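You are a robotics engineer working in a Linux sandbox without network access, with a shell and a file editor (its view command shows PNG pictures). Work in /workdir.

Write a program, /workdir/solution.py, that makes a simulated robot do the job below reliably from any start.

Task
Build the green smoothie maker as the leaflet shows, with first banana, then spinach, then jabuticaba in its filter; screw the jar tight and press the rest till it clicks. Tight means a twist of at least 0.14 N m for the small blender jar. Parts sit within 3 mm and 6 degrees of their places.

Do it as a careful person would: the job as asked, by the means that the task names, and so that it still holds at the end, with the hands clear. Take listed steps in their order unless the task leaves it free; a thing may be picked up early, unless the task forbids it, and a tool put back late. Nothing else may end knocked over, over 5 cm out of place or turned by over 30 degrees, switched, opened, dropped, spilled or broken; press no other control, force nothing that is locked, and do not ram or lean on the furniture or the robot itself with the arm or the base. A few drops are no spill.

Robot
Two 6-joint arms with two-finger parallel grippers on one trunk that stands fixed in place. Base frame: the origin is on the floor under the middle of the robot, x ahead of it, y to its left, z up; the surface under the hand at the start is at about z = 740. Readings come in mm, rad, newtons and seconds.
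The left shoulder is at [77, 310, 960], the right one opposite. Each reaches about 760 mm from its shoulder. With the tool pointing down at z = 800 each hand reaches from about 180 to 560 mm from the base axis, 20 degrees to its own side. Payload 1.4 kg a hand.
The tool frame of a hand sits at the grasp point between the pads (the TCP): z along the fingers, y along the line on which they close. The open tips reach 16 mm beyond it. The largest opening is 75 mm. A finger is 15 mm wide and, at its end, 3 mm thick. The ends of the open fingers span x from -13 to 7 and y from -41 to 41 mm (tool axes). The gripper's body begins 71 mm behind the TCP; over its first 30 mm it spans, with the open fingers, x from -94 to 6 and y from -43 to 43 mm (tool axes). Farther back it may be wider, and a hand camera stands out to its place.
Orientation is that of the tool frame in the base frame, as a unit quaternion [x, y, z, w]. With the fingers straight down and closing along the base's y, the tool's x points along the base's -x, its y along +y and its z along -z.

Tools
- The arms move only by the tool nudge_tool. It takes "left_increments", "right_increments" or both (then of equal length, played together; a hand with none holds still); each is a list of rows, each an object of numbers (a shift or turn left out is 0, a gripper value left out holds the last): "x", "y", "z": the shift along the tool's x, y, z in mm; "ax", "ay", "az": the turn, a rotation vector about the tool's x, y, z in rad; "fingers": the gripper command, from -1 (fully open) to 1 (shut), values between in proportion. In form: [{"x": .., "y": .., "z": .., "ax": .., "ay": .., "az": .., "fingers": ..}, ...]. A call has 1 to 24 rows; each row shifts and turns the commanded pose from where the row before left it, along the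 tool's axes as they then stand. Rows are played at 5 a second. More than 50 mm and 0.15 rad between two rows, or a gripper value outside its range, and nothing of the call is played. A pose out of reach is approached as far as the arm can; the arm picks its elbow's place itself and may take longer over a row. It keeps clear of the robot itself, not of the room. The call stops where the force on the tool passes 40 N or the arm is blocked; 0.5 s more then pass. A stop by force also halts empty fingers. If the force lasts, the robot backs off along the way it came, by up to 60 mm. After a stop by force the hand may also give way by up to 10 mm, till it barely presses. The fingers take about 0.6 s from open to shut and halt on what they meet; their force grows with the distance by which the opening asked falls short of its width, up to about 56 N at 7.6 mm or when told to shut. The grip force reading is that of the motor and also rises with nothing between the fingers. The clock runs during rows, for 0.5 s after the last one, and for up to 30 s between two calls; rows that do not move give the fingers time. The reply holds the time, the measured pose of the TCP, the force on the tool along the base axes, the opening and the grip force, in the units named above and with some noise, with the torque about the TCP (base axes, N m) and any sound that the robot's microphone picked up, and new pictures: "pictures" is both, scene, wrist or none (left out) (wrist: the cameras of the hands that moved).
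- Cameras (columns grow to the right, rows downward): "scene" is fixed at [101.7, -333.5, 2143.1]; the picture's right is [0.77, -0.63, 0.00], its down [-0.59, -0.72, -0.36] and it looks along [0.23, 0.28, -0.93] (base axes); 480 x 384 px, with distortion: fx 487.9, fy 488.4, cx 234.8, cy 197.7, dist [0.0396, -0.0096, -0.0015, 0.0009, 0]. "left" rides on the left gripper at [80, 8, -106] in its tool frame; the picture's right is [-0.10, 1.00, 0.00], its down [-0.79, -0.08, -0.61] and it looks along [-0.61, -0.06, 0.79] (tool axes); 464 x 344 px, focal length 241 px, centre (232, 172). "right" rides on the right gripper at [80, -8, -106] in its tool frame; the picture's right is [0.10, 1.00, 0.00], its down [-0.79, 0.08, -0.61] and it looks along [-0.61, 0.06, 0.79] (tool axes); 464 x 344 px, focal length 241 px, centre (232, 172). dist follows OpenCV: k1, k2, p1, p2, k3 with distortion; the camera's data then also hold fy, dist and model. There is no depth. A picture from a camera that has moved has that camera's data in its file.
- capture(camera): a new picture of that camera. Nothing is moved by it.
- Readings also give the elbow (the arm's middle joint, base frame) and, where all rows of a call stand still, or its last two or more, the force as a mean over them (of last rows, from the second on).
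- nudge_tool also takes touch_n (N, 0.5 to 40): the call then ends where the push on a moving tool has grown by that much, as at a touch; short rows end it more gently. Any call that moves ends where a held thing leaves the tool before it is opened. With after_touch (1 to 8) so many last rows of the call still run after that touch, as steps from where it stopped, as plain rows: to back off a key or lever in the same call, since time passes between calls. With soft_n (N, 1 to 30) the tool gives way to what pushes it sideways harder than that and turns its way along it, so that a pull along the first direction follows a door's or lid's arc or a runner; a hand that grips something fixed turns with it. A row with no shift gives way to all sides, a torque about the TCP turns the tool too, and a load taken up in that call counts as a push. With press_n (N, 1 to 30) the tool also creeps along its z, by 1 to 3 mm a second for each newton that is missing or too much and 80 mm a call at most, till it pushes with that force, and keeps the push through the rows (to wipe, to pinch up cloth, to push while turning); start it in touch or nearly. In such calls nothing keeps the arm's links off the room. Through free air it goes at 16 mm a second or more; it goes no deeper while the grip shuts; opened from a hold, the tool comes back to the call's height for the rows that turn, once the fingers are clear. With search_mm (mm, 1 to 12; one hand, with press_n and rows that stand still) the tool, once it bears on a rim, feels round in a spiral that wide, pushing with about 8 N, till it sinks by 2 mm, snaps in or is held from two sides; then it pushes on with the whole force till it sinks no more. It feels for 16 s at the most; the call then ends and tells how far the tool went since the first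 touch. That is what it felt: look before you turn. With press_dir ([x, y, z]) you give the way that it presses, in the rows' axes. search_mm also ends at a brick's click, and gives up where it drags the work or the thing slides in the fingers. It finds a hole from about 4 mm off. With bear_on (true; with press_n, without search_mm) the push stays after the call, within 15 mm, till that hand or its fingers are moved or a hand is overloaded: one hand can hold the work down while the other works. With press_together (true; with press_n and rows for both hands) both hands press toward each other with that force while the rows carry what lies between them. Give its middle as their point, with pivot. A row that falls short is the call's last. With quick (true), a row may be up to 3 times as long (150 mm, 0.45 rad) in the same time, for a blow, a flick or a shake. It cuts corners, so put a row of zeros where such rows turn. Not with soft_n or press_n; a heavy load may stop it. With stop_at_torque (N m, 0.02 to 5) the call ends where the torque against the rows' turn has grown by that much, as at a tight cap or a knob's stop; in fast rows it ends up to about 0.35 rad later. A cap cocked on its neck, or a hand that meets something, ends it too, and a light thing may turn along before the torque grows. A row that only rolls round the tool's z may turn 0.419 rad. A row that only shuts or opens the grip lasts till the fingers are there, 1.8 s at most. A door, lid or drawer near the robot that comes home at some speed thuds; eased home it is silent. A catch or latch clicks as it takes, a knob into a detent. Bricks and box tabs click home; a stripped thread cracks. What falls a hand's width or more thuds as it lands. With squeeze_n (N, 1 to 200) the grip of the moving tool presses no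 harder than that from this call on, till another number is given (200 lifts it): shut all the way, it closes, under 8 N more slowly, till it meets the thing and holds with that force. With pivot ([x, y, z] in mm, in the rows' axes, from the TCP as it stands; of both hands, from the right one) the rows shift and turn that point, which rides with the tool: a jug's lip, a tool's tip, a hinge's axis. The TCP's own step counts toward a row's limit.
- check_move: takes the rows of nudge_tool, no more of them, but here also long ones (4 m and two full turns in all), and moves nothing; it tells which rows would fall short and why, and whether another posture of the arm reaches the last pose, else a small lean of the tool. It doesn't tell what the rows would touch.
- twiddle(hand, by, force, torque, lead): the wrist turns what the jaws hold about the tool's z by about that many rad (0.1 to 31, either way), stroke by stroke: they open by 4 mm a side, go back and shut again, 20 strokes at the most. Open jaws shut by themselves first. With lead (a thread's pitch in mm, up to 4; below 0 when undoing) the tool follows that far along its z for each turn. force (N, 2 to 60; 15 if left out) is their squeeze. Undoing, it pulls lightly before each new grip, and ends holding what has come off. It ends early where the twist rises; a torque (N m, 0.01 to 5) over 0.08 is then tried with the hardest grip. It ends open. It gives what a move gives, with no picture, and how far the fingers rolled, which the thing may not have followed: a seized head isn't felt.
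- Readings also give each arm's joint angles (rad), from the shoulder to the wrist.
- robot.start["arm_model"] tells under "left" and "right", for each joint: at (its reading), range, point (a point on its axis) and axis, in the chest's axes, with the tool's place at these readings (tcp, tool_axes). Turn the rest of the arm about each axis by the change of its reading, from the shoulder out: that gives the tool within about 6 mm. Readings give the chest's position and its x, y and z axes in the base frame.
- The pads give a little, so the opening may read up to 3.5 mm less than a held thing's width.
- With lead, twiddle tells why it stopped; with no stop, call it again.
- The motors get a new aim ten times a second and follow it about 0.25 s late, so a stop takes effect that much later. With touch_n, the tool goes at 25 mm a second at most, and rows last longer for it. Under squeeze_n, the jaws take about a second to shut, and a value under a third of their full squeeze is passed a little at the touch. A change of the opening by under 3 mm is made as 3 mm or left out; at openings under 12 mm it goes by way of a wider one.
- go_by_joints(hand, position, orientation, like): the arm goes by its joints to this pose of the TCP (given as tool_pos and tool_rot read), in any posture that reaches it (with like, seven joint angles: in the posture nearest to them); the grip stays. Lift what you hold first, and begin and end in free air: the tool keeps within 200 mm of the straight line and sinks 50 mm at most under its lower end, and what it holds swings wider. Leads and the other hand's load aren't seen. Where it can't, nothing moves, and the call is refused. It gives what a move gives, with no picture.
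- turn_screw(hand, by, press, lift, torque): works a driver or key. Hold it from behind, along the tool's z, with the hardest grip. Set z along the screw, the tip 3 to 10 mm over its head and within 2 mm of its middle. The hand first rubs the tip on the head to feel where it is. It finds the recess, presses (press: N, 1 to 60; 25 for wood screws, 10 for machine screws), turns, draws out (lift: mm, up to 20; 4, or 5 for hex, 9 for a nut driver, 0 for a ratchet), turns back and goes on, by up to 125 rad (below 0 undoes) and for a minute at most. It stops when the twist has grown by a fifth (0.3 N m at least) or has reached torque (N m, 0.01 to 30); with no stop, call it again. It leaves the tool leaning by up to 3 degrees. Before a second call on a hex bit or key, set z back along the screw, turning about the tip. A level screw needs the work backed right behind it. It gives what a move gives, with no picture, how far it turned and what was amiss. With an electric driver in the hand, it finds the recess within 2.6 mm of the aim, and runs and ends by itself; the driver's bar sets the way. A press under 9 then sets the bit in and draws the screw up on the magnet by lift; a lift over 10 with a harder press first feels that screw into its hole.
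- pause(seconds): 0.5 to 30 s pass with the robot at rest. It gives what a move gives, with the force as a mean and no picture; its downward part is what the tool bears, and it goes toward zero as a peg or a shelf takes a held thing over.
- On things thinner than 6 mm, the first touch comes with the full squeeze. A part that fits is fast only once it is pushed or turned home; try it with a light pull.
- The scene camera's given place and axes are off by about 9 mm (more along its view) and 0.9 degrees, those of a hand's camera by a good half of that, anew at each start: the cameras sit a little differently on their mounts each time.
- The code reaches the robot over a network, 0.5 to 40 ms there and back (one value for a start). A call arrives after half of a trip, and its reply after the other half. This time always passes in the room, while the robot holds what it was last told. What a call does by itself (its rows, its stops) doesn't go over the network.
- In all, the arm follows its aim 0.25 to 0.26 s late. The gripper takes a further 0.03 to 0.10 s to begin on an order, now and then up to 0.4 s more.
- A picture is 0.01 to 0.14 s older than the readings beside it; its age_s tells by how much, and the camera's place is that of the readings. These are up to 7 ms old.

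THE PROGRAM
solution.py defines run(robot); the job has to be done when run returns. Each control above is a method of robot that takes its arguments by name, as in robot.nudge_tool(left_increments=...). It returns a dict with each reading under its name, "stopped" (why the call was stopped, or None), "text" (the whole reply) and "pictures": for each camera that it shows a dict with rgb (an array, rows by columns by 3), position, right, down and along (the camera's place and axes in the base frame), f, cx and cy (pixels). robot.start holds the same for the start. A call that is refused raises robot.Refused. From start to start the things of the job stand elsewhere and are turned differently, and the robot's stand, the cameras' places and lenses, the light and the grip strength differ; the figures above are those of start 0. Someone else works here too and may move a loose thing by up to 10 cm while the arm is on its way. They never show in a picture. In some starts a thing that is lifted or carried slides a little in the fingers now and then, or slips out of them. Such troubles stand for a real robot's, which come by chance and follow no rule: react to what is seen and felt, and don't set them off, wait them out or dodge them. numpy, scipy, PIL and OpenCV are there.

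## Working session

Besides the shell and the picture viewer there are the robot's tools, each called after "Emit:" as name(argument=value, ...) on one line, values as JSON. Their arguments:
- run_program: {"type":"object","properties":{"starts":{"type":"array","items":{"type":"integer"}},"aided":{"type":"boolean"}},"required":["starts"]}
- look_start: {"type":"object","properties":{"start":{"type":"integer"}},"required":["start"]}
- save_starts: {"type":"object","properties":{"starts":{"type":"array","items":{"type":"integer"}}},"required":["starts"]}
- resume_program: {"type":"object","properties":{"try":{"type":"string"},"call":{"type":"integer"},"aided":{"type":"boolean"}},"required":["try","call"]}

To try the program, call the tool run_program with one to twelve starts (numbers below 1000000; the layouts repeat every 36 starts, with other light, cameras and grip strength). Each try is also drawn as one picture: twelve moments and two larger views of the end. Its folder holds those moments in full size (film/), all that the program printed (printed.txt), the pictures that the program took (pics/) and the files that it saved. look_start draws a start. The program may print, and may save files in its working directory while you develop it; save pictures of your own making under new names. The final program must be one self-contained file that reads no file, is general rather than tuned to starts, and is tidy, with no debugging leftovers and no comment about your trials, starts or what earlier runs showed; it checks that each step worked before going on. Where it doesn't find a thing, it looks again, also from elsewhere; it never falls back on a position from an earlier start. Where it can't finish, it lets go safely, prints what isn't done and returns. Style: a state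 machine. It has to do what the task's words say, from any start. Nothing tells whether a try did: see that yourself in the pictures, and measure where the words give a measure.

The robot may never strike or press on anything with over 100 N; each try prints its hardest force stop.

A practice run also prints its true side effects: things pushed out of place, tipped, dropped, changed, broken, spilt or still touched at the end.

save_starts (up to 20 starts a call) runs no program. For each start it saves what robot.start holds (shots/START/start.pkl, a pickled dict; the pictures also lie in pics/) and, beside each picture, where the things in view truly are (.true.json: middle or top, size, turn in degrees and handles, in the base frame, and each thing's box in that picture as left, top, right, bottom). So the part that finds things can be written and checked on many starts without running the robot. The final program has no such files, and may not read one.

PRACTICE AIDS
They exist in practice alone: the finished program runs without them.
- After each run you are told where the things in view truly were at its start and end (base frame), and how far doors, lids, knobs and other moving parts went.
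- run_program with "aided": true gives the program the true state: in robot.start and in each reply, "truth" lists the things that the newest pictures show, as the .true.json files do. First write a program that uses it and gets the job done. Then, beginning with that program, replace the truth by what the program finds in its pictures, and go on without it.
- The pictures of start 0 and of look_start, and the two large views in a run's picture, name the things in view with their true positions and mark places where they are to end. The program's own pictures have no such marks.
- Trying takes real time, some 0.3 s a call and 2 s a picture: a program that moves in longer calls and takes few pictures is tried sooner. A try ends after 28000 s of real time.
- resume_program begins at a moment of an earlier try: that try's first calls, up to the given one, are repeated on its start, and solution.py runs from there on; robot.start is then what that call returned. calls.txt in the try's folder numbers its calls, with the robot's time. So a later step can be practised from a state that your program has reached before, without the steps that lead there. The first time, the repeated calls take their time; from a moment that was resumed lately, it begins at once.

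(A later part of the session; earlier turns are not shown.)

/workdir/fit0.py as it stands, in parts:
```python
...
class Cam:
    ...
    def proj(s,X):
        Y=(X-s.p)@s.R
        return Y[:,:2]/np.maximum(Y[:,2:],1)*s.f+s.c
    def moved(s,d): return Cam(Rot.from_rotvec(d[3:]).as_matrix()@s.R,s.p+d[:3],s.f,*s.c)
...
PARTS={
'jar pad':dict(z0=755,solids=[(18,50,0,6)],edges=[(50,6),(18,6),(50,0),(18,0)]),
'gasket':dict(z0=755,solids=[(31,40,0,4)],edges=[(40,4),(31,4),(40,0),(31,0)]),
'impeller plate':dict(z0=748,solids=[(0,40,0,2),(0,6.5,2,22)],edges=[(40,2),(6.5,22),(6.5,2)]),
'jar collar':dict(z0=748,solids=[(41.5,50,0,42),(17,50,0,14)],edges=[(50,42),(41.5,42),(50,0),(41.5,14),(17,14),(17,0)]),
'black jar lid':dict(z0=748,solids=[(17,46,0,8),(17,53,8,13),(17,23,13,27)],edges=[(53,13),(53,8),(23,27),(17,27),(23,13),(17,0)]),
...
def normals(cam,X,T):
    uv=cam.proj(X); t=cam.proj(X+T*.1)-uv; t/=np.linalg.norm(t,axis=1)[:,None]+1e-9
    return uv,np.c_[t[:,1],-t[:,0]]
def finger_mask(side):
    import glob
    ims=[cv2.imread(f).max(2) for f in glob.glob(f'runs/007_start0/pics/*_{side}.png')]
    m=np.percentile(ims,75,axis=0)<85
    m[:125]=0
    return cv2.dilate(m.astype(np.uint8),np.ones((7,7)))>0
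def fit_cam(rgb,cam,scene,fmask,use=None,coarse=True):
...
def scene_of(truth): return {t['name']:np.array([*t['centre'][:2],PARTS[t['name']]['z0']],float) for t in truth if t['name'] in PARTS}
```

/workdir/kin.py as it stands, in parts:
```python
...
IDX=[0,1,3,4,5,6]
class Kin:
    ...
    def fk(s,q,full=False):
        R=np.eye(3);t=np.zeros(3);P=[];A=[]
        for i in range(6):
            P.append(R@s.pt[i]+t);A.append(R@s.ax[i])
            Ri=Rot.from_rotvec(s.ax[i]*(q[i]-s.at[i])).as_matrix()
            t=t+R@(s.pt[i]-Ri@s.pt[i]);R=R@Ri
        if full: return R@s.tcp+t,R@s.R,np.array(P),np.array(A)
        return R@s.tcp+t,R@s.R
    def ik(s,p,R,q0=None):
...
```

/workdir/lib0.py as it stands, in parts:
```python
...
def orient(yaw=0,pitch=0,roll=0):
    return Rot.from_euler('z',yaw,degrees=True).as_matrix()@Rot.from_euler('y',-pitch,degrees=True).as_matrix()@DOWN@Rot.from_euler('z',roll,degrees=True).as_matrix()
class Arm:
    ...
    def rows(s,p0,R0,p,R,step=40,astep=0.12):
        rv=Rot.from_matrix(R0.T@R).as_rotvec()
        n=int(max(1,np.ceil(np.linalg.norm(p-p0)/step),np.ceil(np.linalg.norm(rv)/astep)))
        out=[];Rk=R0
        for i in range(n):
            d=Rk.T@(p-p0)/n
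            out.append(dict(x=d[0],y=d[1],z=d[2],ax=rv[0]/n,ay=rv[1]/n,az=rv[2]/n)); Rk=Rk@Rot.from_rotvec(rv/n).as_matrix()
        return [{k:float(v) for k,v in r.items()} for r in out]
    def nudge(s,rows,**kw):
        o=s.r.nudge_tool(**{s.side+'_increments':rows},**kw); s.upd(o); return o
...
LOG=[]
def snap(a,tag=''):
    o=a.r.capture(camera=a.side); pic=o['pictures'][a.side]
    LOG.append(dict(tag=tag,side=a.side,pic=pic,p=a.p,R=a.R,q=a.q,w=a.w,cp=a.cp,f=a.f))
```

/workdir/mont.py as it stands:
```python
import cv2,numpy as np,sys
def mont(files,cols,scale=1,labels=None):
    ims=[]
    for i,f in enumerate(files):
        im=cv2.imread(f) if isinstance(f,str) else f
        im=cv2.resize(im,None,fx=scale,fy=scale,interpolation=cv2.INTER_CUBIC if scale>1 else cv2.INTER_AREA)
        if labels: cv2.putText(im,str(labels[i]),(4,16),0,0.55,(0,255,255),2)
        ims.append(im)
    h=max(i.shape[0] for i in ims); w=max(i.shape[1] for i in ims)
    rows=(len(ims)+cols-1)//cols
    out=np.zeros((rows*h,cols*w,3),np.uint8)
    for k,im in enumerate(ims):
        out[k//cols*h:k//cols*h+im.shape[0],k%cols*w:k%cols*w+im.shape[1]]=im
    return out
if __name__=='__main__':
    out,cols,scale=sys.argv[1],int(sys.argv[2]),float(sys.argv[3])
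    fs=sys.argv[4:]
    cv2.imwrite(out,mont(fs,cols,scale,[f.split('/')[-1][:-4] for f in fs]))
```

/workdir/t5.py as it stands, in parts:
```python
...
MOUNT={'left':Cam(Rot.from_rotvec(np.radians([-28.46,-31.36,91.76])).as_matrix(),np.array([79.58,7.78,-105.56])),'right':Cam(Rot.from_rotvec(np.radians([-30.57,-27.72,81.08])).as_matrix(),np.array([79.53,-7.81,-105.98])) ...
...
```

Emit:
run_program(starts=[2,4])

```text
start 2: the program ran to its end; ended at 27 s after 28 calls; force stops 0; side effects: none; picture: runs/008_start2/film.png
truly, at the start (base frame, mm): green motor base middle [543.0, 69.0, 793.0], turned -82.0 degrees; jar pad middle [430.0, 386.0, 758.0], turned -88.0 degrees; impeller plate middle [323.0, 358.0, 759.0], turned -88.0 degrees; gasket middle [435.0, 251.0, 757.0], turned -88.0 degrees; filter tube middle [481.0, -366.0, 817.0], turned -87.0 degrees; banana chunk middle [346.0, -204.0, 768.0], turned -87.0 degrees; frozen spinach ball middle [351.0, -288.0, 764.0], turned -87.0 degrees; frozen jabuticaba middle [356.0, -373.0, 763.0], turned -87.0 degrees; drive clutch middle [320.0, 222.0, 756.0], turned -88.0 degrees; jar collar middle [538.0, 389.0, 769.0], turned -88.0 degrees; small blender jar middle [553.0, -236.0, 823.0], turned -87.0 degrees; black jar lid middle [543.0, 254.0, 761.0], turned -88.0 degrees; filler cap middle [576.0, -361.0, 762.0], turned -87.0 degrees; grey draining board middle [433.0, 316.0, 747.0], turned -88.0 degrees; beige fruit board middle [456.0, -282.0, 746.0], turned -87.0 degrees
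truly, at the end (base frame, mm): green motor base middle [543.0, 69.0, 793.0], turned -82.0 degrees; jar pad middle [430.0, 386.0, 758.0], turned -88.0 degrees; impeller plate middle [323.0, 358.0, 759.0], turned -88.0 degrees; gasket middle [435.0, 251.0, 757.0], turned -88.0 degrees; filter tube middle [481.0, -366.0, 817.0], turned -87.0 degrees; banana chunk middle [346.0, -204.0, 768.0], turned -87.0 degrees; drive clutch middle [320.0, 222.0, 756.0], turned -88.0 degrees; jar collar middle [538.0, 389.0, 769.0], turned -88.0 degrees; small blender jar middle [553.0, -236.0, 823.0], turned -87.0 degrees; black jar lid middle [543.0, 254.0, 761.0], turned -88.0 degrees; filler cap middle [576.0, -361.0, 762.0], turned -87.0 degrees; grey draining board middle [433.0, 316.0, 747.0], turned -88.0 degrees; beige fruit board middle [456.0, -282.0, 746.0], turned -87.0 degrees
left go [ 400.  300. 1100.] err [-0.2  1.7 -3.2] [0.4 0.8 0.2] f [ 2.4 -0.9  2.4] stop None t 1.8
right go [ 400. -300. 1100.] err [-1.7  0.1  0.1] [0.3 0.1 0.1] f [-4.4 -0.9 -4. ] stop None t 3.5
left go [ 450.  300. 1200.] err [ 0.5  0.2 -0.1] [-0.2  0.3 -0.1] f [ 2.7 -0.2  2.4] stop None t 5.6
right go [ 450. -300. 1200.] err [ 0.4  1.1 -0.3] [0.  0.3 0.3] f [-0.2  0.6 -1.4] stop None t 7.8
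left go [ 400.  300. 1100.] err [ 0.7  0.  -0.3] [ 0.3 -0.  -0.2] f [3.3 0.1 2.2] stop None t 19.7
right go [ 400. -300. 1100.] err [-1.3  0.6 -0.5] [-0.1 -0.1  0.1] f [-2.   0.1 -2.6] stop None t 21.8
left go [330.  60. 950.] err [0.2 2.2 0.5] [ 0.2 -0.2  0.1] f [-2.7  4.4 -2. ] stop None t 24.1
right go [ 297.6  -86.7 1063.5] err [ 0.6 -2.5  2.2] [ 0.1  0.1 -0.4] f [0.6 0.5 0.8] stop None t 27.0

start 4: the program ran to its end; ended at 27 s after 28 calls; force stops 0; side effects: none; picture: runs/008_start4/film.png
truly, at the start (base frame, mm): green motor base middle [546.0, 10.0, 793.0], turned -61.0 degrees; jar pad middle [430.0, 335.0, 758.0], turned -88.0 degrees; impeller plate middle [323.0, 306.0, 759.0], turned -88.0 degrees; gasket middle [435.0, 200.0, 757.0], turned -88.0 degrees; filter tube middle [472.0, -399.0, 817.0], turned -86.0 degrees; banana chunk middle [335.0, -238.0, 768.0], turned -86.0 degrees; frozen spinach ball middle [341.0, -323.0, 764.0], turned -86.0 degrees; frozen jabuticaba middle [347.0, -408.0, 763.0], turned -86.0 degrees; drive clutch middle [321.0, 171.0, 756.0], turned -88.0 degrees; jar collar middle [538.0, 339.0, 769.0], turned -88.0 degrees; small blender jar middle [543.0, -268.0, 823.0], turned -86.0 degrees; black jar lid middle [543.0, 204.0, 761.0], turned -88.0 degrees; filler cap middle [567.0, -393.0, 762.0], turned -86.0 degrees; grey draining board middle [433.0, 265.0, 747.0], turned -88.0 degrees; beige fruit board middle [446.0, -316.0, 746.0], turned -86.0 degrees
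truly, at the end (base frame, mm): green motor base middle [546.0, 10.0, 793.0], turned -61.0 degrees; jar pad middle [430.0, 335.0, 758.0], turned -88.0 degrees; impeller plate middle [323.0, 306.0, 759.0], turned -88.0 degrees; gasket middle [435.0, 200.0, 757.0], turned -88.0 degrees; filter tube middle [472.0, -399.0, 817.0], turned -86.0 degrees; banana chunk middle [335.0, -238.0, 768.0], turned -86.0 degrees; drive clutch middle [321.0, 171.0, 756.0], turned -88.0 degrees; jar collar middle [538.0, 339.0, 769.0], turned -88.0 degrees; small blender jar middle [543.0, -268.0, 823.0], turned -86.0 degrees; black jar lid middle [543.0, 204.0, 761.0], turned -88.0 degrees; filler cap middle [567.0, -393.0, 762.0], turned -86.0 degrees; grey draining board middle [433.0, 265.0, 747.0], turned -88.0 degrees; beige fruit board middle [446.0, -316.0, 746.0], turned -86.0 degrees
left go [ 400.  300. 1100.] err [-4.   0.   0.4] [-0.2  0.3 -0.2] f [-2.2  0.2 -1.4] stop None t 1.8
right go [ 400. -300. 1100.] err [-2.9  1.2 -0.5] [-0.1  0.3  0.4] f [-0.1 -0.1 -0.4] stop None t 3.7
left go [ 450.  300. 1200.] err [ 1.2  0.6 -1.9] [-0.   0.4 -0.2] f [-1.  -0.3 -0.1] stop None t 5.8
right go [ 450. -300. 1200.] err [-0.1 -0.3 -0.2] [-0.1  0.2  0.2] f [ 2.1 -0.6  2.6] stop None t 7.9
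left go [ 400.  300. 1100.] err [0.  0.8 0.3] [ 0.  -0.4  0. ] f [ 1.8 -0.7  2.9] stop None t 19.9
right go [ 400. -300. 1100.] err [ 0.9 -0.8  2. ] [ 0.1 -0.3  0. ] f [-4.5 -0.3 -4.6] stop None t 22.0
left go [330.  60. 950.] err [-3.9  1.6  0.6] [ 0.2  0.2 -0.1] f [-1.7 -0.1  2.5] stop None t 24.1
right go [ 297.6  -86.7 1063.5] err [0.  0.5 1.1] [ 0.  -0.3 -0.4] f [ 1.  -0.6  1.2] stop None t 27.1
```

```bash
cd /workdir; python3 -c "
from mont import *
import pickle,glob
L=pickle.load(open(sorted(glob.glob('runs/*_start2/log.pkl'))[-1],'rb'))
ims=[cv2.rotate((255*(l['pic']['rgb'][:,:,::-1]/255.)**.6).astype(np.uint8),cv2.ROTATE_180) for l in L]
print([l['w'] for l in L])
cv2.imwrite('v/a.png',mont([ims[i] for i in (0,1,6,8)],2,1.8))
"
```

```text
[75.0, 75.0, 49.0, 49.0, 23.0, 23.0, 0.0, 0.0, 74.9, 74.7]
```

View /workdir/v/a.png

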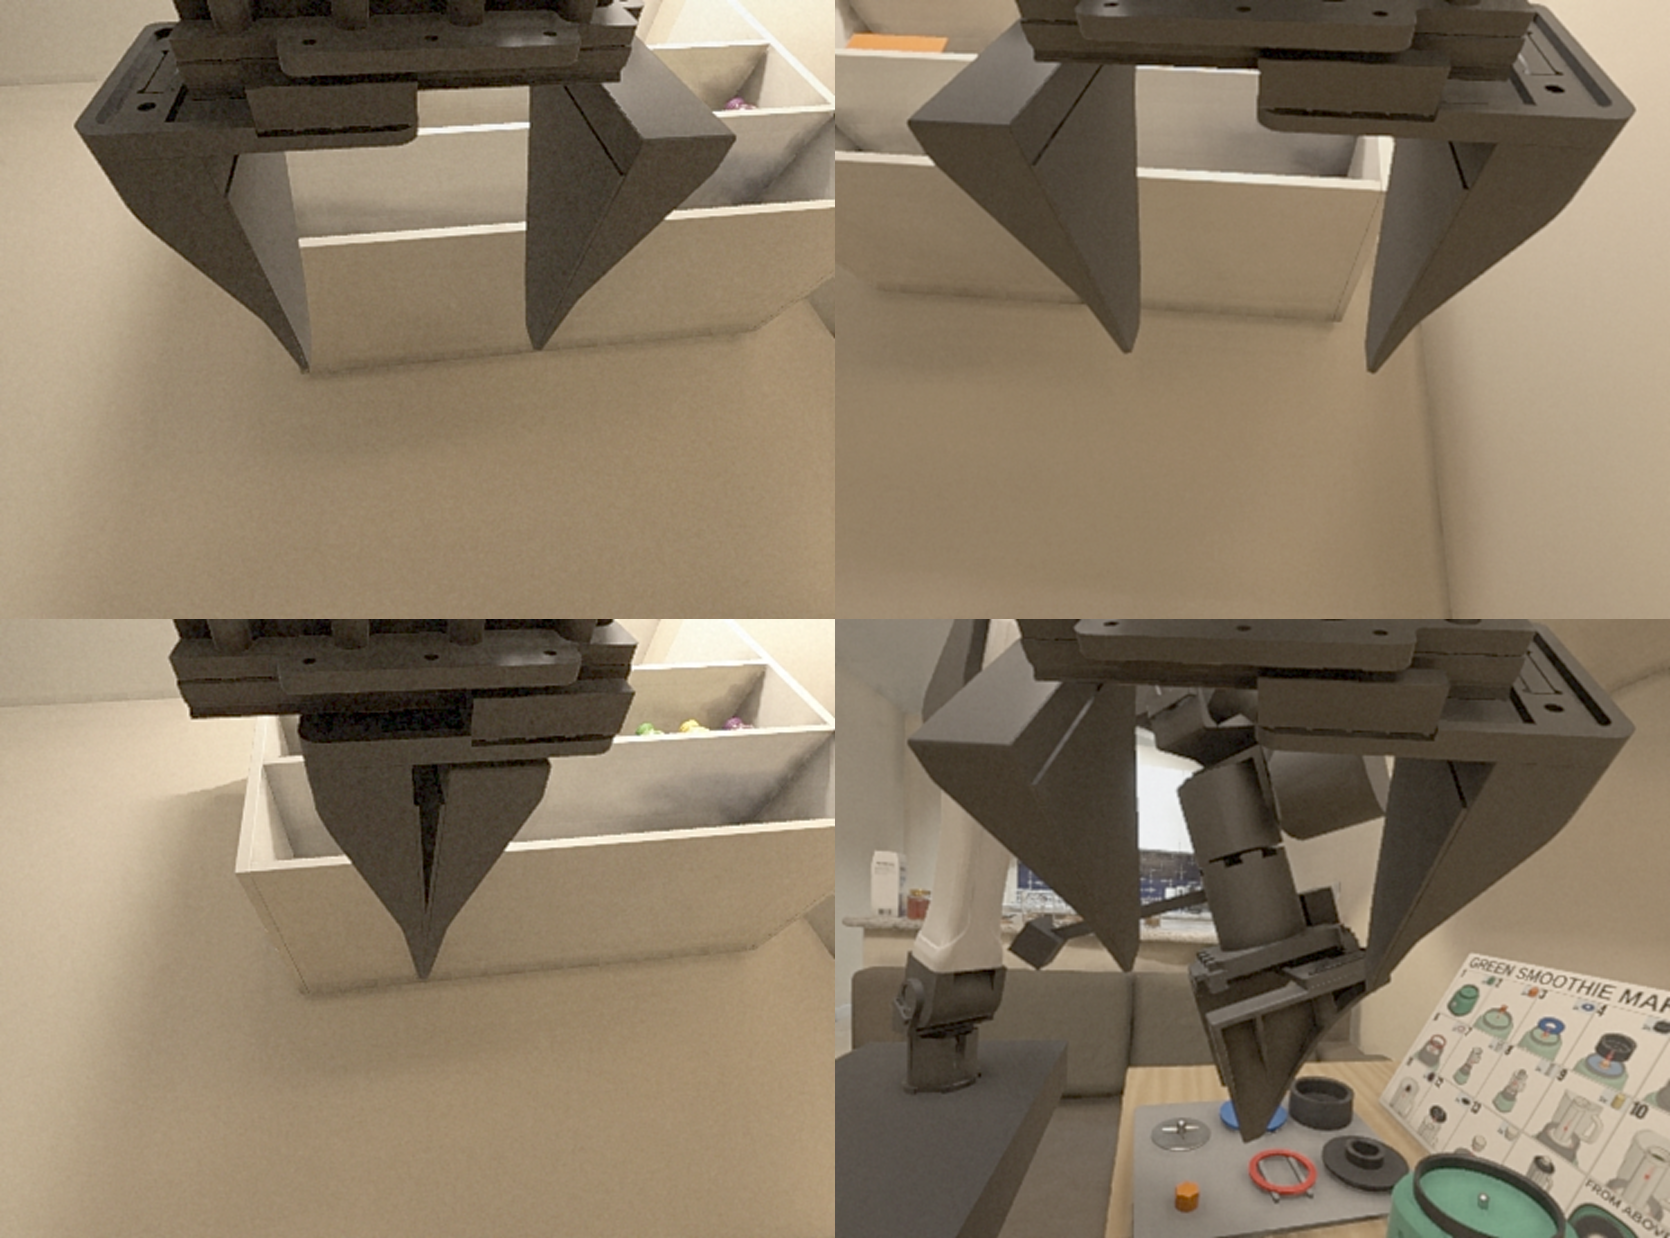

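```bash
cd /workdir; cat > t6.py <<'E'
from fit0 import *
from t5 import MOUNT
from mont import mont
import glob
V=np.array([(-36,3,-38),(-25,1.5,-18),(-13,0,2),(-3,0,16),(6,0,16),(6,3,16),(6,6.5,0),(6,9,-12),(6,13,-22),(6,20,-40)],float)
SEG=[(0,1,8),(1,2,8),(2,3,8),(3,4,2),(4,5,3),(5,6,8),(6,7,6),(7,8,5),(8,9,8)]
A=np.concatenate([[a]*n for a,b,n in SEG]);B=np.concatenate([[b]*n for a,b,n in SEG]);U=np.concatenate([(np.arange(n)+.5)/n for a,b,n in SEG])[:,None]
def pts(V,w):
    P=V[A]*(1-U)+V[B]*U+[0,w/2,0];T=V[B]-V[A]
    keep=np.r_[A,A]>=(0 if w>40 else 4)
    return np.r_[P,P*[1,-1,1]][keep],np.r_[T,-T*[1,-1,1]][keep]
def lum(rgb): return np.sqrt(cv2.GaussianBlur(rgb.astype(np.float32).mean(2),(0,0),.6)+4)
def rem(F,P): return cv2.remap(F,P[...,0].astype(np.float32),P[...,1].astype(np.float32),cv2.INTER_LINEAR,borderMode=cv2.BORDER_REPLICATE)
def meas(F,uv,N,w):
    t=np.arange(-w-1,w+1.01,.5); v=rem(F,uv[:,None]+N[:,None]*t[None,:,None]); g=(v[:,2:]-v[:,:-2])*SG; t=t[1:-1]
    i=np.clip(g.argmax(1),1,len(t)-2);r=np.arange(len(i));a,b,c=g[r,i-1],g[r,i],g[r,i+1]
    return uv+N*(t[i]+np.clip(.25*(a-c)/np.minimum(a-2*b+c,-1e-6),-.5,.5))[:,None],b
groups=[]
for i in range(36):
    s=pickle.load(open(f'shots/{i}/start.pkl','rb'))
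    for side in MOUNT: groups.append(dict(side=side,id=i,ims=[(lum(s['pictures'][side]['rgb']),75.,s['pictures'][side]['rgb'])]))
for i in (2,4):
    for l in pickle.load(open(f'runs/008_start{i}/log.pkl','rb'))[:8]:
        [g for g in groups if g['id']==i and g['side']==l['side']][0]['ims'].append((lum(l['pic']['rgb']),l['w'],l['pic']['rgb']))
X,T=pts(V,75); c=MOUNT['left']; uv,N=normals(c,X,T); SG=np.sign((N[3]@(c.proj(X[3:4]-[5,0,0])-uv[3])[0])); print(SG)
sc=np.array([1,1,1,.005,.005,.005])
for g in groups:
    c=MOUNT[g['side']];F=cv2.GaussianBlur(g['ims'][0][0],(0,0),1); uv,N=normals(c,X,T)
    D=np.mgrid[-12:12.1:1.5,-12:12.1:1.5,-12:12.1:1.5].reshape(3,-1).T
    P=c.proj((X[None]-D[:,None]).reshape(-1,3)).reshape(len(D),-1,2)
    s=np.minimum((rem(F,P+2*N)-rem(F,P-2*N))*SG,2.5).sum(1); g['d']=np.r_[D[s.argmax()],0,0,0]
for w in (4,3,3,2,2,2,1.5,1.5):
    H=np.zeros((30,30));b=np.zeros(30);st=[];allr=[]
    for g in groups:
        c=MOUNT[g['side']];obs=[]
        for F,wd,_ in g['ims']:
            uv,N=normals(c.moved(g['d']*sc),*pts(V,wd)); m,e=meas(F,uv,N,w); obs.append((wd,m,N,e>.25))
        def f(x):
            cc=c.moved(x[:6]*sc); return np.concatenate([((cc.proj(pts(x[6:].reshape(-1,3),wd)[0])-m)*N).sum(1)[ok] for wd,m,N,ok in obs])
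        x=np.r_[g['d'],V.ravel()];r=f(x);J=np.array([(f(x+np.eye(36)[j]*.01)-r)/.01 for j in range(36)]).T;wt=1/(1+(r/(w/4))**2)
        pw=np.r_[[1/3]*3,[1/1.2]*3]*.7
        Hh=J.T@(J*wt[:,None]);bb=J.T@(r*wt);Hh[:6,:6]+=np.diag(pw**2);bb[:6]+=pw**2*g['d']
        Ai=np.linalg.inv(Hh[:6,:6]);H+=Hh[6:,6:]-Hh[6:,:6]@Ai@Hh[:6,6:];b+=bb[6:]-Hh[6:,:6]@Ai@bb[:6];st.append((Ai,Hh[:6,6:],bb[:6]));allr.append(np.median(abs(r)))
    if w==4: V0=V.copy()
    pv=np.full((10,3),.5);pv[[0,1,2,6,7,8,9],2]=20;pv[4,1]=20;pv=pv.ravel()
    dv=-np.linalg.solve(H+np.diag(pv**2),b+pv**2*(V-V0).ravel());V=V+dv.reshape(-1,3)
    for g,(Ai,Hc,bb) in zip(groups,st): g['d']=g['d']-Ai@(bb+Hc@dv)
    print(w,np.mean(allr),np.max(allr))
print(V); D=np.array([g['d'] for g in groups]); print(D.mean(0),D.std(0),abs(D).max(0)); print(D[:2])
pickle.dump((V,D),open('finger.pkl','wb'))
out=[]
for g in groups[:12]:
    im=cv2.resize((255*(g['ims'][0][2][:,:,::-1]/255)**.6).astype(np.uint8),None,fx=2,fy=2)
    for u in MOUNT[g['side']].moved(g['d']*sc).proj(pts(V,75)[0]): cv2.circle(im,tuple(np.round((u+.5)*2-.5).astype(int)),1,(0,255,0),-1)
    out.append(im[250:450,220:720])
cv2.imwrite('v/a.png',mont(out,3))
E
python3 t6.py
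```

```text
1.0
4 0.973840989176847 1.6462876444142487
3 0.20260933396699773 0.38784918853086126
3 0.12169672548264655 0.2611237813405689
2 0.11510470622510265 0.26660366502514055
2 0.1138263496084699 0.25844450384523954
2 0.1124800198634394 0.2553786898003264
1.5 0.11102504675514237 0.24815369550451333
1.5 0.1103157819857075 0.24577613518659697
[[-47.12   1.41 -37.99]
 [-31.67   0.77 -18.  ]
 [-14.54  -0.23   2.  ]
 [ -2.76  -0.26  14.54]
 [  6.86   0.    15.21]
 [  7.55   2.25  15.02]
 [  7.87   4.72  -0.  ]
 [  7.87   6.86 -12.  ]
 [  8.3   10.53 -22.  ]
 [  8.41  18.   -40.  ]]
[ 0.52  0.11  0.05 -0.22 -0.   -0.09] [4.32 3.18 4.88 0.89 0.78 0.64] [11.41  7.67 14.17  2.64  1.83  1.62]
[[ 3.6  -2.83 -3.31  0.66  1.51 -0.66]
 [ 0.13 -3.05 -1.24 -1.4   0.59  1.02]]
```

View /workdir/v/a.png

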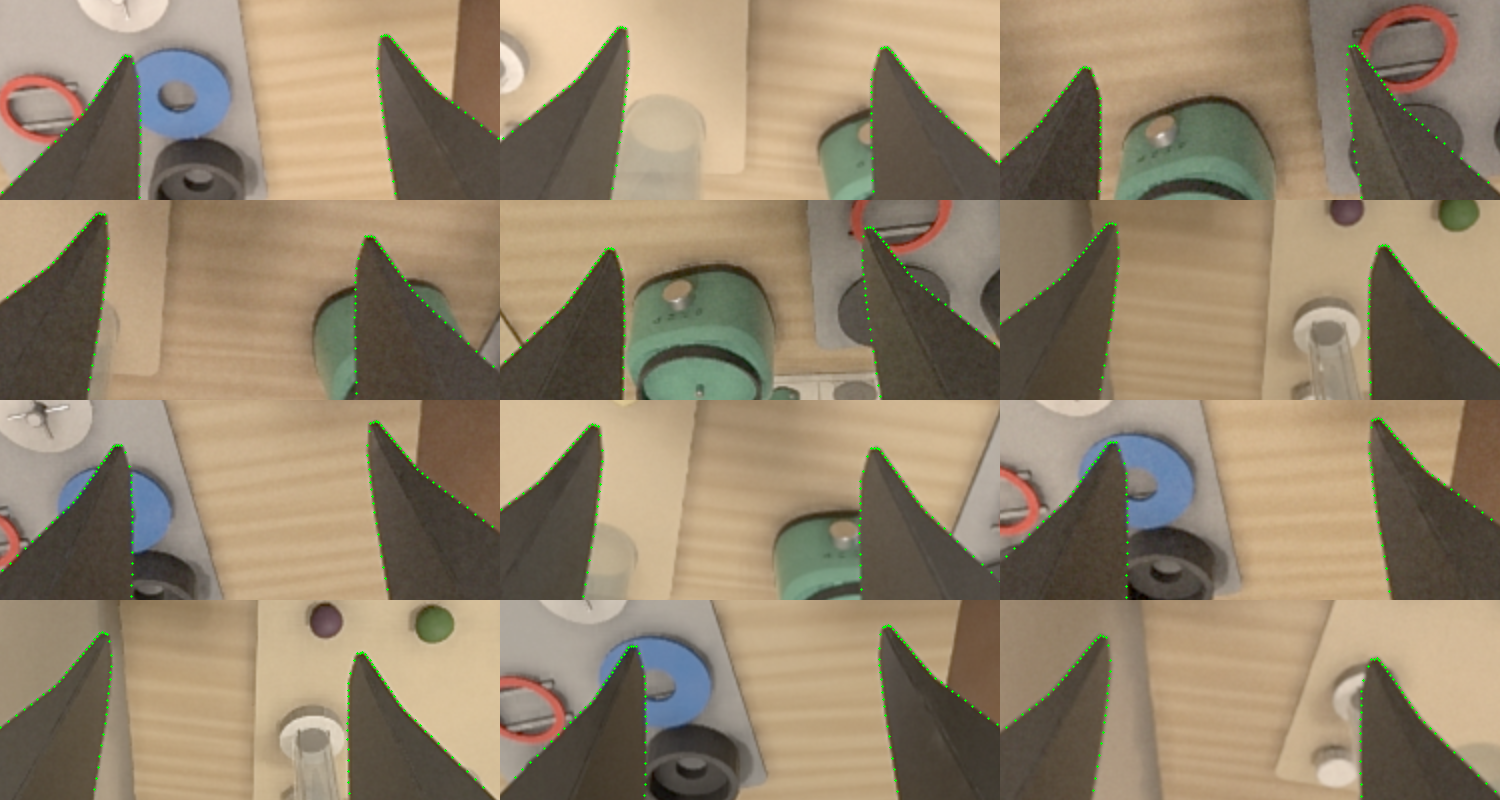

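```bash
cd /workdir; cat > t7.py <<'E'
from fit0 import *
from kin import Kin,IDX
from t5 import MOUNT
from scipy.spatial.transform import Slerp
L=pickle.load(open('runs/007_start0/log.pkl','rb')); cams=pickle.load(open('cams2.pkl','rb'))
V,D=pickle.load(open('finger.pkl','rb'))
scene=scene_of(pickle.load(open('runs/007_start0/truth.pkl','rb')))
a=np.radians(-57+90); scene['green motor base'][:2]+=4*np.array([np.cos(a),np.sin(a)])
a=np.radians(-85); scene['small blender jar'][:2]-=19*np.array([np.cos(a),np.sin(a)])
PARTS['green motor base']['edges']=[(55.5,106),(51.5,106),(55.5,94),(51.5,94),(3.8,102)]
PARTS['jar collar']['edges']=[(49.3, 42.0), (41, 42), (49.3, 0), (41, 16), (16.7, 16), (16.8, 0)]
PARTS['impeller plate']['edges']=[(40,3),(6.5,22)]
FM={s:finger_mask(s) for s in('left','right')}
def tau(K,q):
    p,R,P,A=K.fk(q,True)
    ms=[(1,(P[1]+P[2])/2,1.2),(2,(P[2]+P[3])/2,1.0),(3,P[4],.4),(5,p+R@[-44,0,-100],.8)]
    return np.array([sum(A[i]@np.cross(c-P[i],[0,0,-9.8*m])/1000 for j,c,m in ms if j>=i) for i in range(6)])
for k,(side,idx) in enumerate((('left',range(20)),('right',range(20,30)))):
    K=Kin(side); M=MOUNT[side].moved(D[k]*[1,1,1,.005,.005,.005])
    def cam(q): p,R=K.fk(q); return Cam(R@M.R,p+R@M.p)
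    def dq(i,c):
        q=L[i]['q'][IDX]; return np.degrees(K.ik(c.p-c.R@M.R.T@M.p,c.R@M.R.T,q)[0]-q)
    off=np.median([dq(i,cams[i]) for i in idx],0)
    for i in idx:
        q=L[i]['q'][IDX];best=None
        for tr in range(6):
            c,res=fit_cam(L[i]['pic']['rgb'],cam(q+np.radians(off+(tr>0)*np.random.randn(6)*.6)),scene,FM[side],coarse=False)
            s=(abs(res)<.4).sum()
            if best is None or s>best[0]: best=(s,c,len(res))
        qp=L[i-1]['q'][IDX]; p0,R0=K.fk(qp);p1,R1=K.fk(q)
        qq=K.ik(p1+(p0-p1)*.1,Slerp([0,1],Rot.from_matrix([R1,R0]))(.1).as_matrix(),q)[0]
        print('%2d'%i,best[0],best[2],dq(i,best[1]),'dir',np.degrees(q-qq).round(1),'tau',tau(K,q)[1:].round(1))
E
python3 t7.py
```

```text
 0 531 891 [ 0.9  2.  -2.8  2.4  1.6 -4. ] dir [-1.4  1.2 -5.2  4.1 -0.   0.1] tau [ 6.9  4.3  0.2  0.  -0. ]
 1 208 477 [ 0.6  2.  -2.5  2.9  2.4 -4.2] dir [ 2.2  1.1  3.  -4.5  0.1  0.3] tau [ 5.8  3.8  0.3 -0.  -0. ]
 2 472 917 [ 0.5  3.  -0.6 -0.3  2.3 -4.5] dir [ 0.2 -4.6  2.9 -0.8  0.2  0.1] tau [ 1.7  4.5  0.8 -0.  -0. ]
 3 239 438 [ 1.4  1.5 -2.   2.7  1.5 -3.1] dir [-2.   3.9 -4.4  2.8  0.6  0.7] tau [ 5.7  3.8  0.3  0.  -0. ]
 4 360 692 [ 2.   2.7 -0.7  0.1  2.2 -2.7] dir [ 0.1 -4.8  2.9 -0.5  0.1  0.1] tau [ 1.5  4.6  0.8 -0.  -0. ]
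 5 274 698 [ 0.9  1.6 -2.4  2.2  2.1 -4.1] dir [ 0.9  6.  -9.   5.4 -0.5 -0.9] tau [ 8.4  4.2  0.3 -0.  -0. ]
 6 338 714 [ 1.1  2.2 -1.8  2.1  2.4 -3.8] dir [ 0.1 -3.1  3.8 -3.1  0.1  0. ] tau [ 4.7  4.3  0.8 -0.  -0. ]
 7 324 622 [ 1.5  1.6 -2.8  3.2  1.9 -2.8] dir [-1.6  3.9 -5.8  4.3  0.4  0.3] tau [ 8.4  4.2  0.3  0.  -0. ]
 8 335 657 [ 1.7  1.5 -1.6  2.4  2.3 -2.9] dir [ 0.  -3.1  3.8 -3.1  0.1  0. ] tau [ 4.8  4.3  0.8 -0.  -0. ]
 9 90 221 [ 1.1  1.9  0.   2.1  1.4 -5.4] dir [  0.1  13.7 -26.1  14.7  -0.1  -0.1] tau [11.2  4.5  0.3 -0.  -0. ]
10 92 258 [ 1.1  0.1  5.6 -6.2  1.5 -3.8] dir [ 0.  -3.1  4.8 -4.   0.   0. ] tau [ 7.5  4.6  0.8 -0.  -0. ]
11 88 283 [ -0.   17.4 -30.1  13.5  -0.5  -6.9] dir [  1.3   8.6 -16.    9.6  -0.3  -0.2] tau [11.2  4.5  0.3 -0.  -0. ]
12 109 316 [ 1.6  0.7  1.3 -2.8  3.1 -4.2] dir [ 0.  -3.   4.8 -4.2  0.   0. ] tau [ 7.5  4.6  0.8 -0.  -0. ]
13 457 786 [ 1.3  2.3 -2.6  2.8  2.1 -3.4] dir [-0.6 -0.8 -0.8  4.  -0.1  3.4] tau [ 6.   4.5  0.3 -0.1 -0. ]
14 517 1067 [ 1.6  1.3 -1.2  1.5  2.  -3. ] dir [-1.  -0.2  0.2  0.5 -1.  -6.9] tau [ 5.7  4.5  0.4  0.  -0. ]
15 280 546 [ 0.7  2.4 -2.6  2.8  2.2 -4. ] dir [ 2.   0.6  0.8 -1.9  1.  -1.1] tau [ 5.7  4.4  0.5 -0.  -0. ]
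16 405 727 [ 0.9  1.9 -2.   2.5  2.1 -3.9] dir [-0.5 -1.1  1.8 -0.6 -0.2 11.4] tau [ 5.7  4.4  0.5 -0.   0. ]
17 202 496 [ 1.5 -0.9  1.4  1.1  4.4 -3.6] dir [  1.6   5.4 -10.7   4.8  -0.9  -7.5] tau [ 9.7  4.9  0.7 -0.  -0. ]
18 129 388 [ 1.7  1.  -1.3  2.5  4.4 -3.3] dir [ 0.   0.   1.6 -2.5  0.  -0. ] tau [ 9.6  5.1  0.9 -0.  -0. ]
19 171 425 [ 0.6  0.8 -0.2  1.7  2.7 -5. ] dir [ 0.  -0.8  3.1 -4.3  0.  -0. ] tau [ 7.8  4.8  1.2 -0.  -0. ]
20 151 311 [ 1.7 -1.6  1.3 -0.4  2.1  1.6] dir [-4.8  0.7 -1.1  5.8  1.1 -1.8] tau [ 5.1  4.3  0.2  0.  -0. ]
21 191 432 [ 0.8 -0.2 -0.2  0.5  1.4  0.6] dir [ 0.1  1.7 -4.   2.3  0.  -0. ] tau [ 6.6  4.3  0.2 -0.   0. ]
22 184 383 [ 1.2 -0.  -0.8  0.9  2.2  0.8] dir [ 0.5  1.8 -2.8 -0.5  0.  -0.1] tau [ 8.5  4.5  0.5 -0.   0. ]
23 141 263 [-0.5 -0.2  0.9 -0.6 -0.1 -1.1] dir [-1.9 -0.7  1.8 -1.  -0.  -0.1] tau [ 7.1  4.7  0.5 -0.   0. ]
24 219 456 [ 0.3 -0.3  0.3  0.   1.1 -0.6] dir [ 2.2 -2.1  4.7 -5.6  0.7  0.1] tau [ 3.5  5.   1.1 -0.   0. ]
25 123 304 [ 2.  -2.7  2.3 -0.5  3.1  1.5] dir [-1.9 -0.7  0.8 -0.1 -0.2 -0.2] tau [ 2.3  5.   1.1 -0.   0. ]
26 479 820 [ 0.9  0.5 -1.8  2.1  2.7  0.1] dir [  1.9  10.8 -19.2  10.3  -1.6  -1.7] tau [ 9.7  4.9  0.7 -0.   0. ]
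27 339 655 [ 0.8  0.3 -1.2  2.   2.6 -0.2] dir [ 0.   0.   1.6 -2.5  0.   0. ] tau [ 9.7  5.1  0.9 -0.   0. ]
28 245 535 [ 0.7 -0.5  0.4  1.   2.5 -0.6] dir [ 0.  -0.8  3.2 -4.5  0.  -0. ] tau [ 7.8  4.8  1.2 -0.   0. ]
29 195 323 [ 1.9 -0.3 -0.1  0.1  2.4  2. ] dir [-2.   1.4  0.2  3.8  0.5 -0.6] tau [ 6.6  3.8  0.2 -0.   0. ]
```

```bash
cd /workdir; cat >> lib0.py <<'E'
def goq(a,p,R,tag=None,step=40):
    p=np.array(p,float); rows=a.rows(a.cp,a.cR,p,R,step)+[{},{}]
    for i in range(0,len(rows),24): o=a.nudge(rows[i:i+24])
    a.cp=p;a.cR=R
    if tag: snap(a,tag); LOG[-1]['cR']=R
    else: LOG.append(dict(tag=None,side=a.side,p=a.p,R=a.R,q=a.q,cp=p,cR=R,f=a.f))
E
cat lib0.py > solution.py; cat >> solution.py <<'E'
def run(robot):
    L=Arm(robot,'left'); R=Arm(robot,'right')
    pickle.dump(robot.start,open('start.pkl','wb'))
    goq(R,[330,-300,1010],orient(0,0),'s0')
    goq(L,[330,300,1000],orient(0,0),'s0')
    goq(L,[400,300,960],orient(0,0),'s1')
    goq(L,[440,100,990],orient(-25,20),'s2')
    goq(L,[300,290,900],orient(0,35),'s3')
    goq(L,[300,330,1000],orient(0,10))
    goq(R,[450,-300,1010],orient(0,12),'s1')
    goq(R,[440,-70,990],orient(30,20),'s2')
    goq(R,[340,-300,950],orient(0,45),'s3')
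    pickle.dump(LOG,open('log.pkl','wb'))
E
```

```text
(no output)
```

Emit:
run_program(starts=[1,3,5,6,7,9], aided=true)

```text
start 1: the program ran to its end; ended at 18 s after 17 calls; force stops 0; side effects: none; picture: runs/009_start1/film.png
truly, at the start (base frame, mm): green motor base middle [545.0, 54.0, 793.0], turned -78.0 degrees; jar pad middle [462.0, 385.0, 758.0], turned -91.0 degrees; impeller plate middle [353.0, 362.0, 759.0], turned -91.0 degrees; gasket middle [459.0, 250.0, 757.0], turned -91.0 degrees; filter tube middle [456.0, -384.0, 817.0], turned -93.0 degrees; banana chunk middle [341.0, -208.0, 768.0], turned -93.0 degrees; frozen spinach ball middle [336.0, -293.0, 764.0], turned -93.0 degrees; frozen jabuticaba middle [331.0, -378.0, 763.0], turned -93.0 degrees; drive clutch middle [344.0, 227.0, 756.0], turned -91.0 degrees; jar collar middle [570.0, 384.0, 769.0], turned -91.0 degrees; small blender jar middle [543.0, -263.0, 823.0], turned -93.0 degrees; black jar lid middle [567.0, 249.0, 761.0], turned -91.0 degrees; filler cap middle [551.0, -390.0, 762.0], turned -93.0 degrees; beige fruit board middle [441.0, -298.0, 746.0], turned -93.0 degrees; grey draining board middle [460.0, 315.0, 747.0], turned -91.0 degrees
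truly, at the end (base frame, mm): green motor base middle [545.0, 54.0, 793.0], turned -78.0 degrees; jar pad middle [462.0, 385.0, 758.0], turned -91.0 degrees; impeller plate middle [353.0, 362.0, 759.0], turned -91.0 degrees; gasket middle [459.0, 250.0, 757.0], turned -91.0 degrees; filter tube middle [456.0, -384.0, 817.0], turned -93.0 degrees; banana chunk middle [341.0, -208.0, 768.0], turned -93.0 degrees; frozen spinach ball middle [336.0, -293.0, 764.0], turned -93.0 degrees; frozen jabuticaba middle [331.0, -378.0, 763.0], turned -93.0 degrees; drive clutch middle [344.0, 227.0, 756.0], turned -91.0 degrees; jar collar middle [570.0, 384.0, 769.0], turned -91.0 degrees; small blender jar middle [543.0, -263.0, 823.0], turned -93.0 degrees; black jar lid middle [567.0, 249.0, 761.0], turned -91.0 degrees; filler cap middle [551.0, -390.0, 762.0], turned -93.0 degrees; beige fruit board middle [441.0, -298.0, 746.0], turned -93.0 degrees; grey draining board middle [460.0, 315.0, 747.0], turned -91.0 degrees

start 3: the program ran to its end; ended at 18 s after 17 calls; force stops 0; side effects: none; picture: runs/009_start3/film.png
truly, at the start (base frame, mm): green motor base middle [531.0, 16.0, 793.0], turned -80.0 degrees; jar pad middle [443.0, 336.0, 758.0], turned -88.0 degrees; impeller plate middle [336.0, 308.0, 759.0], turned -88.0 degrees; gasket middle [447.0, 201.0, 757.0], turned -88.0 degrees; filter tube middle [452.0, -372.0, 817.0], turned -95.0 degrees; banana chunk middle [343.0, -192.0, 768.0], turned -95.0 degrees; frozen spinach ball middle [335.0, -277.0, 764.0], turned -95.0 degrees; frozen jabuticaba middle [328.0, -361.0, 763.0], turned -95.0 degrees; drive clutch middle [333.0, 173.0, 756.0], turned -88.0 degrees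; jar collar middle [551.0, 339.0, 769.0], turned -88.0 degrees; small blender jar middle [543.0, -254.0, 823.0], turned -95.0 degrees; black jar lid middle [555.0, 204.0, 761.0], turned -88.0 degrees; filler cap middle [547.0, -381.0, 762.0], turned -95.0 degrees; grey draining board middle [445.0, 266.0, 747.0], turned -88.0 degrees; beige fruit board middle [440.0, -286.0, 746.0], turned -95.0 degrees
truly, at the end (base frame, mm): green motor base middle [531.0, 16.0, 793.0], turned -80.0 degrees; jar pad middle [443.0, 336.0, 758.0], turned -88.0 degrees; impeller plate middle [336.0, 308.0, 759.0], turned -88.0 degrees; gasket middle [447.0, 201.0, 757.0], turned -88.0 degrees; filter tube middle [452.0, -372.0, 817.0], turned -95.0 degrees; banana chunk middle [343.0, -192.0, 768.0], turned -95.0 degrees; frozen jabuticaba middle [328.0, -361.0, 763.0], turned -95.0 degrees; drive clutch middle [333.0, 173.0, 756.0], turned -88.0 degrees; jar collar middle [551.0, 339.0, 769.0], turned -88.0 degrees; small blender jar middle [543.0, -254.0, 823.0], turned -95.0 degrees; black jar lid middle [555.0, 204.0, 761.0], turned -88.0 degrees; filler cap middle [547.0, -381.0, 762.0], turned -95.0 degrees; beige fruit board middle [440.0, -286.0, 746.0], turned -95.0 degrees; grey draining board middle [445.0, 266.0, 747.0], turned -88.0 degrees

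start 5: the program ran to its end; ended at 18 s after 17 calls; force stops 0; side effects: none; picture: runs/009_start5/film.png
truly, at the start (base frame, mm): green motor base middle [517.0, -9.0, 793.0], turned -123.0 degrees; jar pad middle [435.0, 349.0, 758.0], turned -83.0 degrees; impeller plate middle [331.0, 311.0, 759.0], turned -83.0 degrees; gasket middle [451.0, 215.0, 757.0], turned -83.0 degrees; filter tube middle [454.0, -375.0, 817.0], turned -98.0 degrees; banana chunk middle [353.0, -190.0, 768.0], turned -98.0 degrees; frozen spinach ball middle [342.0, -274.0, 764.0], turned -98.0 degrees; frozen jabuticaba middle [330.0, -358.0, 763.0], turned -98.0 degrees; drive clutch middle [340.0, 176.0, 756.0], turned -83.0 degrees; jar collar middle [542.0, 363.0, 769.0], turned -83.0 degrees; small blender jar middle [550.0, -261.0, 823.0], turned -98.0 degrees; black jar lid middle [559.0, 229.0, 761.0], turned -83.0 degrees; filler cap middle [548.0, -388.0, 762.0], turned -98.0 degrees; grey draining board middle [443.0, 280.0, 747.0], turned -83.0 degrees; beige fruit board middle [446.0, -288.0, 746.0], turned -98.0 degrees
truly, at the end (base frame, mm): green motor base middle [517.0, -9.0, 793.0], turned -123.0 degrees; jar pad middle [435.0, 349.0, 758.0], turned -83.0 degrees; impeller plate middle [331.0, 311.0, 759.0], turned -83.0 degrees; gasket middle [451.0, 215.0, 757.0], turned -83.0 degrees; filter tube middle [454.0, -375.0, 817.0], turned -98.0 degrees; banana chunk middle [353.0, -190.0, 768.0], turned -98.0 degrees; frozen spinach ball middle [342.0, -274.0, 764.0], turned -98.0 degrees; drive clutch middle [340.0, 176.0, 756.0], turned -83.0 degrees; jar collar middle [542.0, 363.0, 769.0], turned -83.0 degrees; small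 blender jar middle [550.0, -261.0, 823.0], turned -98.0 degrees; black jar lid middle [559.0, 229.0, 761.0], turned -83.0 degrees; filler cap middle [548.0, -388.0, 762.0], turned -98.0 degrees; beige fruit board middle [446.0, -288.0, 746.0], turned -98.0 degrees; grey draining board middle [443.0, 280.0, 747.0], turned -83.0 degrees

start 6: the program ran to its end; ended at 18 s after 17 calls; force stops 0; side effects: none; picture: runs/009_start6/film.png
truly, at the start (base frame, mm): green motor base middle [548.0, -24.0, 793.0], turned -82.0 degrees; jar pad middle [464.0, 385.0, 758.0], turned -93.0 degrees; impeller plate middle [355.0, 365.0, 759.0], turned -93.0 degrees; gasket middle [458.0, 250.0, 757.0], turned -93.0 degrees; filter tube middle [475.0, -368.0, 817.0], turned -84.0 degrees; banana chunk middle [334.0, -211.0, 768.0], turned -84.0 degrees; frozen spinach ball middle [342.0, -296.0, 764.0], turned -84.0 degrees; frozen jabuticaba middle [351.0, -380.0, 763.0], turned -84.0 degrees; drive clutch middle [341.0, 231.0, 756.0], turned -93.0 degrees; jar collar middle [572.0, 380.0, 769.0], turned -93.0 degrees; small blender jar middle [542.0, -235.0, 823.0], turned -84.0 degrees; black jar lid middle [565.0, 245.0, 761.0], turned -93.0 degrees; filler cap middle [570.0, -359.0, 762.0], turned -84.0 degrees; beige fruit board middle [447.0, -285.0, 746.0], turned -84.0 degrees; grey draining board middle [461.0, 315.0, 747.0], turned -93.0 degrees
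truly, at the end (base frame, mm): green motor base middle [548.0, -24.0, 793.0], turned -82.0 degrees; jar pad middle [464.0, 385.0, 758.0], turned -93.0 degrees; impeller plate middle [355.0, 365.0, 759.0], turned -93.0 degrees; gasket middle [458.0, 250.0, 757.0], turned -93.0 degrees; filter tube middle [475.0, -368.0, 817.0], turned -84.0 degrees; banana chunk middle [334.0, -211.0, 768.0], turned -84.0 degrees; frozen spinach ball middle [342.0, -296.0, 764.0], turned -84.0 degrees; frozen jabuticaba middle [351.0, -380.0, 763.0], turned -84.0 degrees; drive clutch middle [341.0, 231.0, 756.0], turned -93.0 degrees; jar collar middle [572.0, 380.0, 769.0], turned -93.0 degrees; small blender jar middle [542.0, -235.0, 823.0], turned -84.0 degrees; black jar lid middle [565.0, 245.0, 761.0], turned -93.0 degrees; filler cap middle [570.0, -359.0, 762.0], turned -84.0 degrees; beige fruit board middle [447.0, -285.0, 746.0], turned -84.0 degrees; grey draining board middle [461.0, 315.0, 747.0], turned -93.0 degrees

start 7: the program ran to its end; ended at 17 s after 17 calls; force stops 0; side effects: none; picture: runs/009_start7/film.png
truly, at the start (base frame, mm): green motor base middle [572.0, 63.0, 793.0], turned -95.0 degrees; jar pad middle [435.0, 384.0, 758.0], turned -89.0 degrees; impeller plate middle [327.0, 356.0, 759.0], turned -89.0 degrees; gasket middle [438.0, 249.0, 757.0], turned -89.0 degrees; filter tube middle [485.0, -386.0, 817.0], turned -89.0 degrees; banana chunk middle [358.0, -218.0, 768.0], turned -89.0 degrees; frozen spinach ball middle [359.0, -303.0, 764.0], turned -89.0 degrees; frozen jabuticaba middle [360.0, -388.0, 763.0], turned -89.0 degrees; drive clutch middle [324.0, 221.0, 756.0], turned -89.0 degrees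; jar collar middle [543.0, 387.0, 769.0], turned -89.0 degrees; small blender jar middle [563.0, -260.0, 823.0], turned -89.0 degrees; black jar lid middle [546.0, 252.0, 761.0], turned -89.0 degrees; filler cap middle [580.0, -385.0, 762.0], turned -89.0 degrees; grey draining board middle [437.0, 314.0, 747.0], turned -89.0 degrees; beige fruit board middle [464.0, -302.0, 746.0], turned -89.0 degrees
truly, at the end (base frame, mm): green motor base middle [572.0, 63.0, 793.0], turned -95.0 degrees; jar pad middle [435.0, 384.0, 758.0], turned -89.0 degrees; impeller plate middle [327.0, 356.0, 759.0], turned -89.0 degrees; gasket middle [438.0, 249.0, 757.0], turned -89.0 degrees; filter tube middle [485.0, -386.0, 817.0], turned -89.0 degrees; banana chunk middle [358.0, -218.0, 768.0], turned -89.0 degrees; frozen spinach ball middle [359.0, -303.0, 764.0], turned -89.0 degrees; frozen jabuticaba middle [360.0, -388.0, 763.0], turned -89.0 degrees; drive clutch middle [324.0, 221.0, 756.0], turned -89.0 degrees; jar collar middle [543.0, 387.0, 769.0], turned -89.0 degrees; small blender jar middle [563.0, -260.0, 823.0], turned -89.0 degrees; black jar lid middle [546.0, 252.0, 761.0], turned -89.0 degrees; filler cap middle [580.0, -385.0, 762.0], turned -89.0 degrees; beige fruit board middle [464.0, -302.0, 746.0], turned -89.0 degrees; grey draining board middle [437.0, 314.0, 747.0], turned -89.0 degrees

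start 9: the program ran to its end; ended at 17 s after 17 calls; force stops 0; side effects: none; picture: runs/009_start9/film.png
truly, at the start (base frame, mm): green motor base middle [571.0, -9.0, 793.0], turned -71.0 degrees; jar pad middle [443.0, 379.0, 758.0], turned -92.0 degrees; impeller plate middle [334.0, 357.0, 759.0], turned -92.0 degrees; gasket middle [438.0, 244.0, 757.0], turned -92.0 degrees; filter tube middle [463.0, -388.0, 817.0], turned -95.0 degrees; banana chunk middle [354.0, -208.0, 768.0], turned -95.0 degrees; frozen spinach ball middle [346.0, -292.0, 764.0], turned -95.0 degrees; frozen jabuticaba middle [339.0, -377.0, 763.0], turned -95.0 degrees; drive clutch middle [323.0, 223.0, 756.0], turned -92.0 degrees; jar collar middle [551.0, 375.0, 769.0], turned -92.0 degrees; small blender jar middle [554.0, -270.0, 823.0], turned -95.0 degrees; black jar lid middle [546.0, 240.0, 761.0], turned -92.0 degrees; filler cap middle [558.0, -397.0, 762.0], turned -95.0 degrees; beige fruit board middle [451.0, -302.0, 746.0], turned -95.0 degrees; grey draining board middle [441.0, 309.0, 747.0], turned -92.0 degrees
truly, at the end (base frame, mm): green motor base middle [571.0, -9.0, 793.0], turned -71.0 degrees; jar pad middle [443.0, 379.0, 758.0], turned -92.0 degrees; impeller plate middle [334.0, 357.0, 759.0], turned -92.0 degrees; gasket middle [438.0, 244.0, 757.0], turned -92.0 degrees; filter tube middle [463.0, -388.0, 817.0], turned -95.0 degrees; banana chunk middle [354.0, -208.0, 768.0], turned -95.0 degrees; frozen spinach ball middle [346.0, -292.0, 764.0], turned -95.0 degrees; frozen jabuticaba middle [339.0, -377.0, 763.0], turned -95.0 degrees; drive clutch middle [323.0, 223.0, 756.0], turned -92.0 degrees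; jar collar middle [551.0, 375.0, 769.0], turned -92.0 degrees; small blender jar middle [554.0, -270.0, 823.0], turned -95.0 degrees; black jar lid middle [546.0, 240.0, 761.0], turned -92.0 degrees; filler cap middle [558.0, -397.0, 762.0], turned -95.0 degrees; beige fruit board middle [451.0, -302.0, 746.0], turned -95.0 degrees; grey draining board middle [441.0, 309.0, 747.0], turned -92.0 degrees
```

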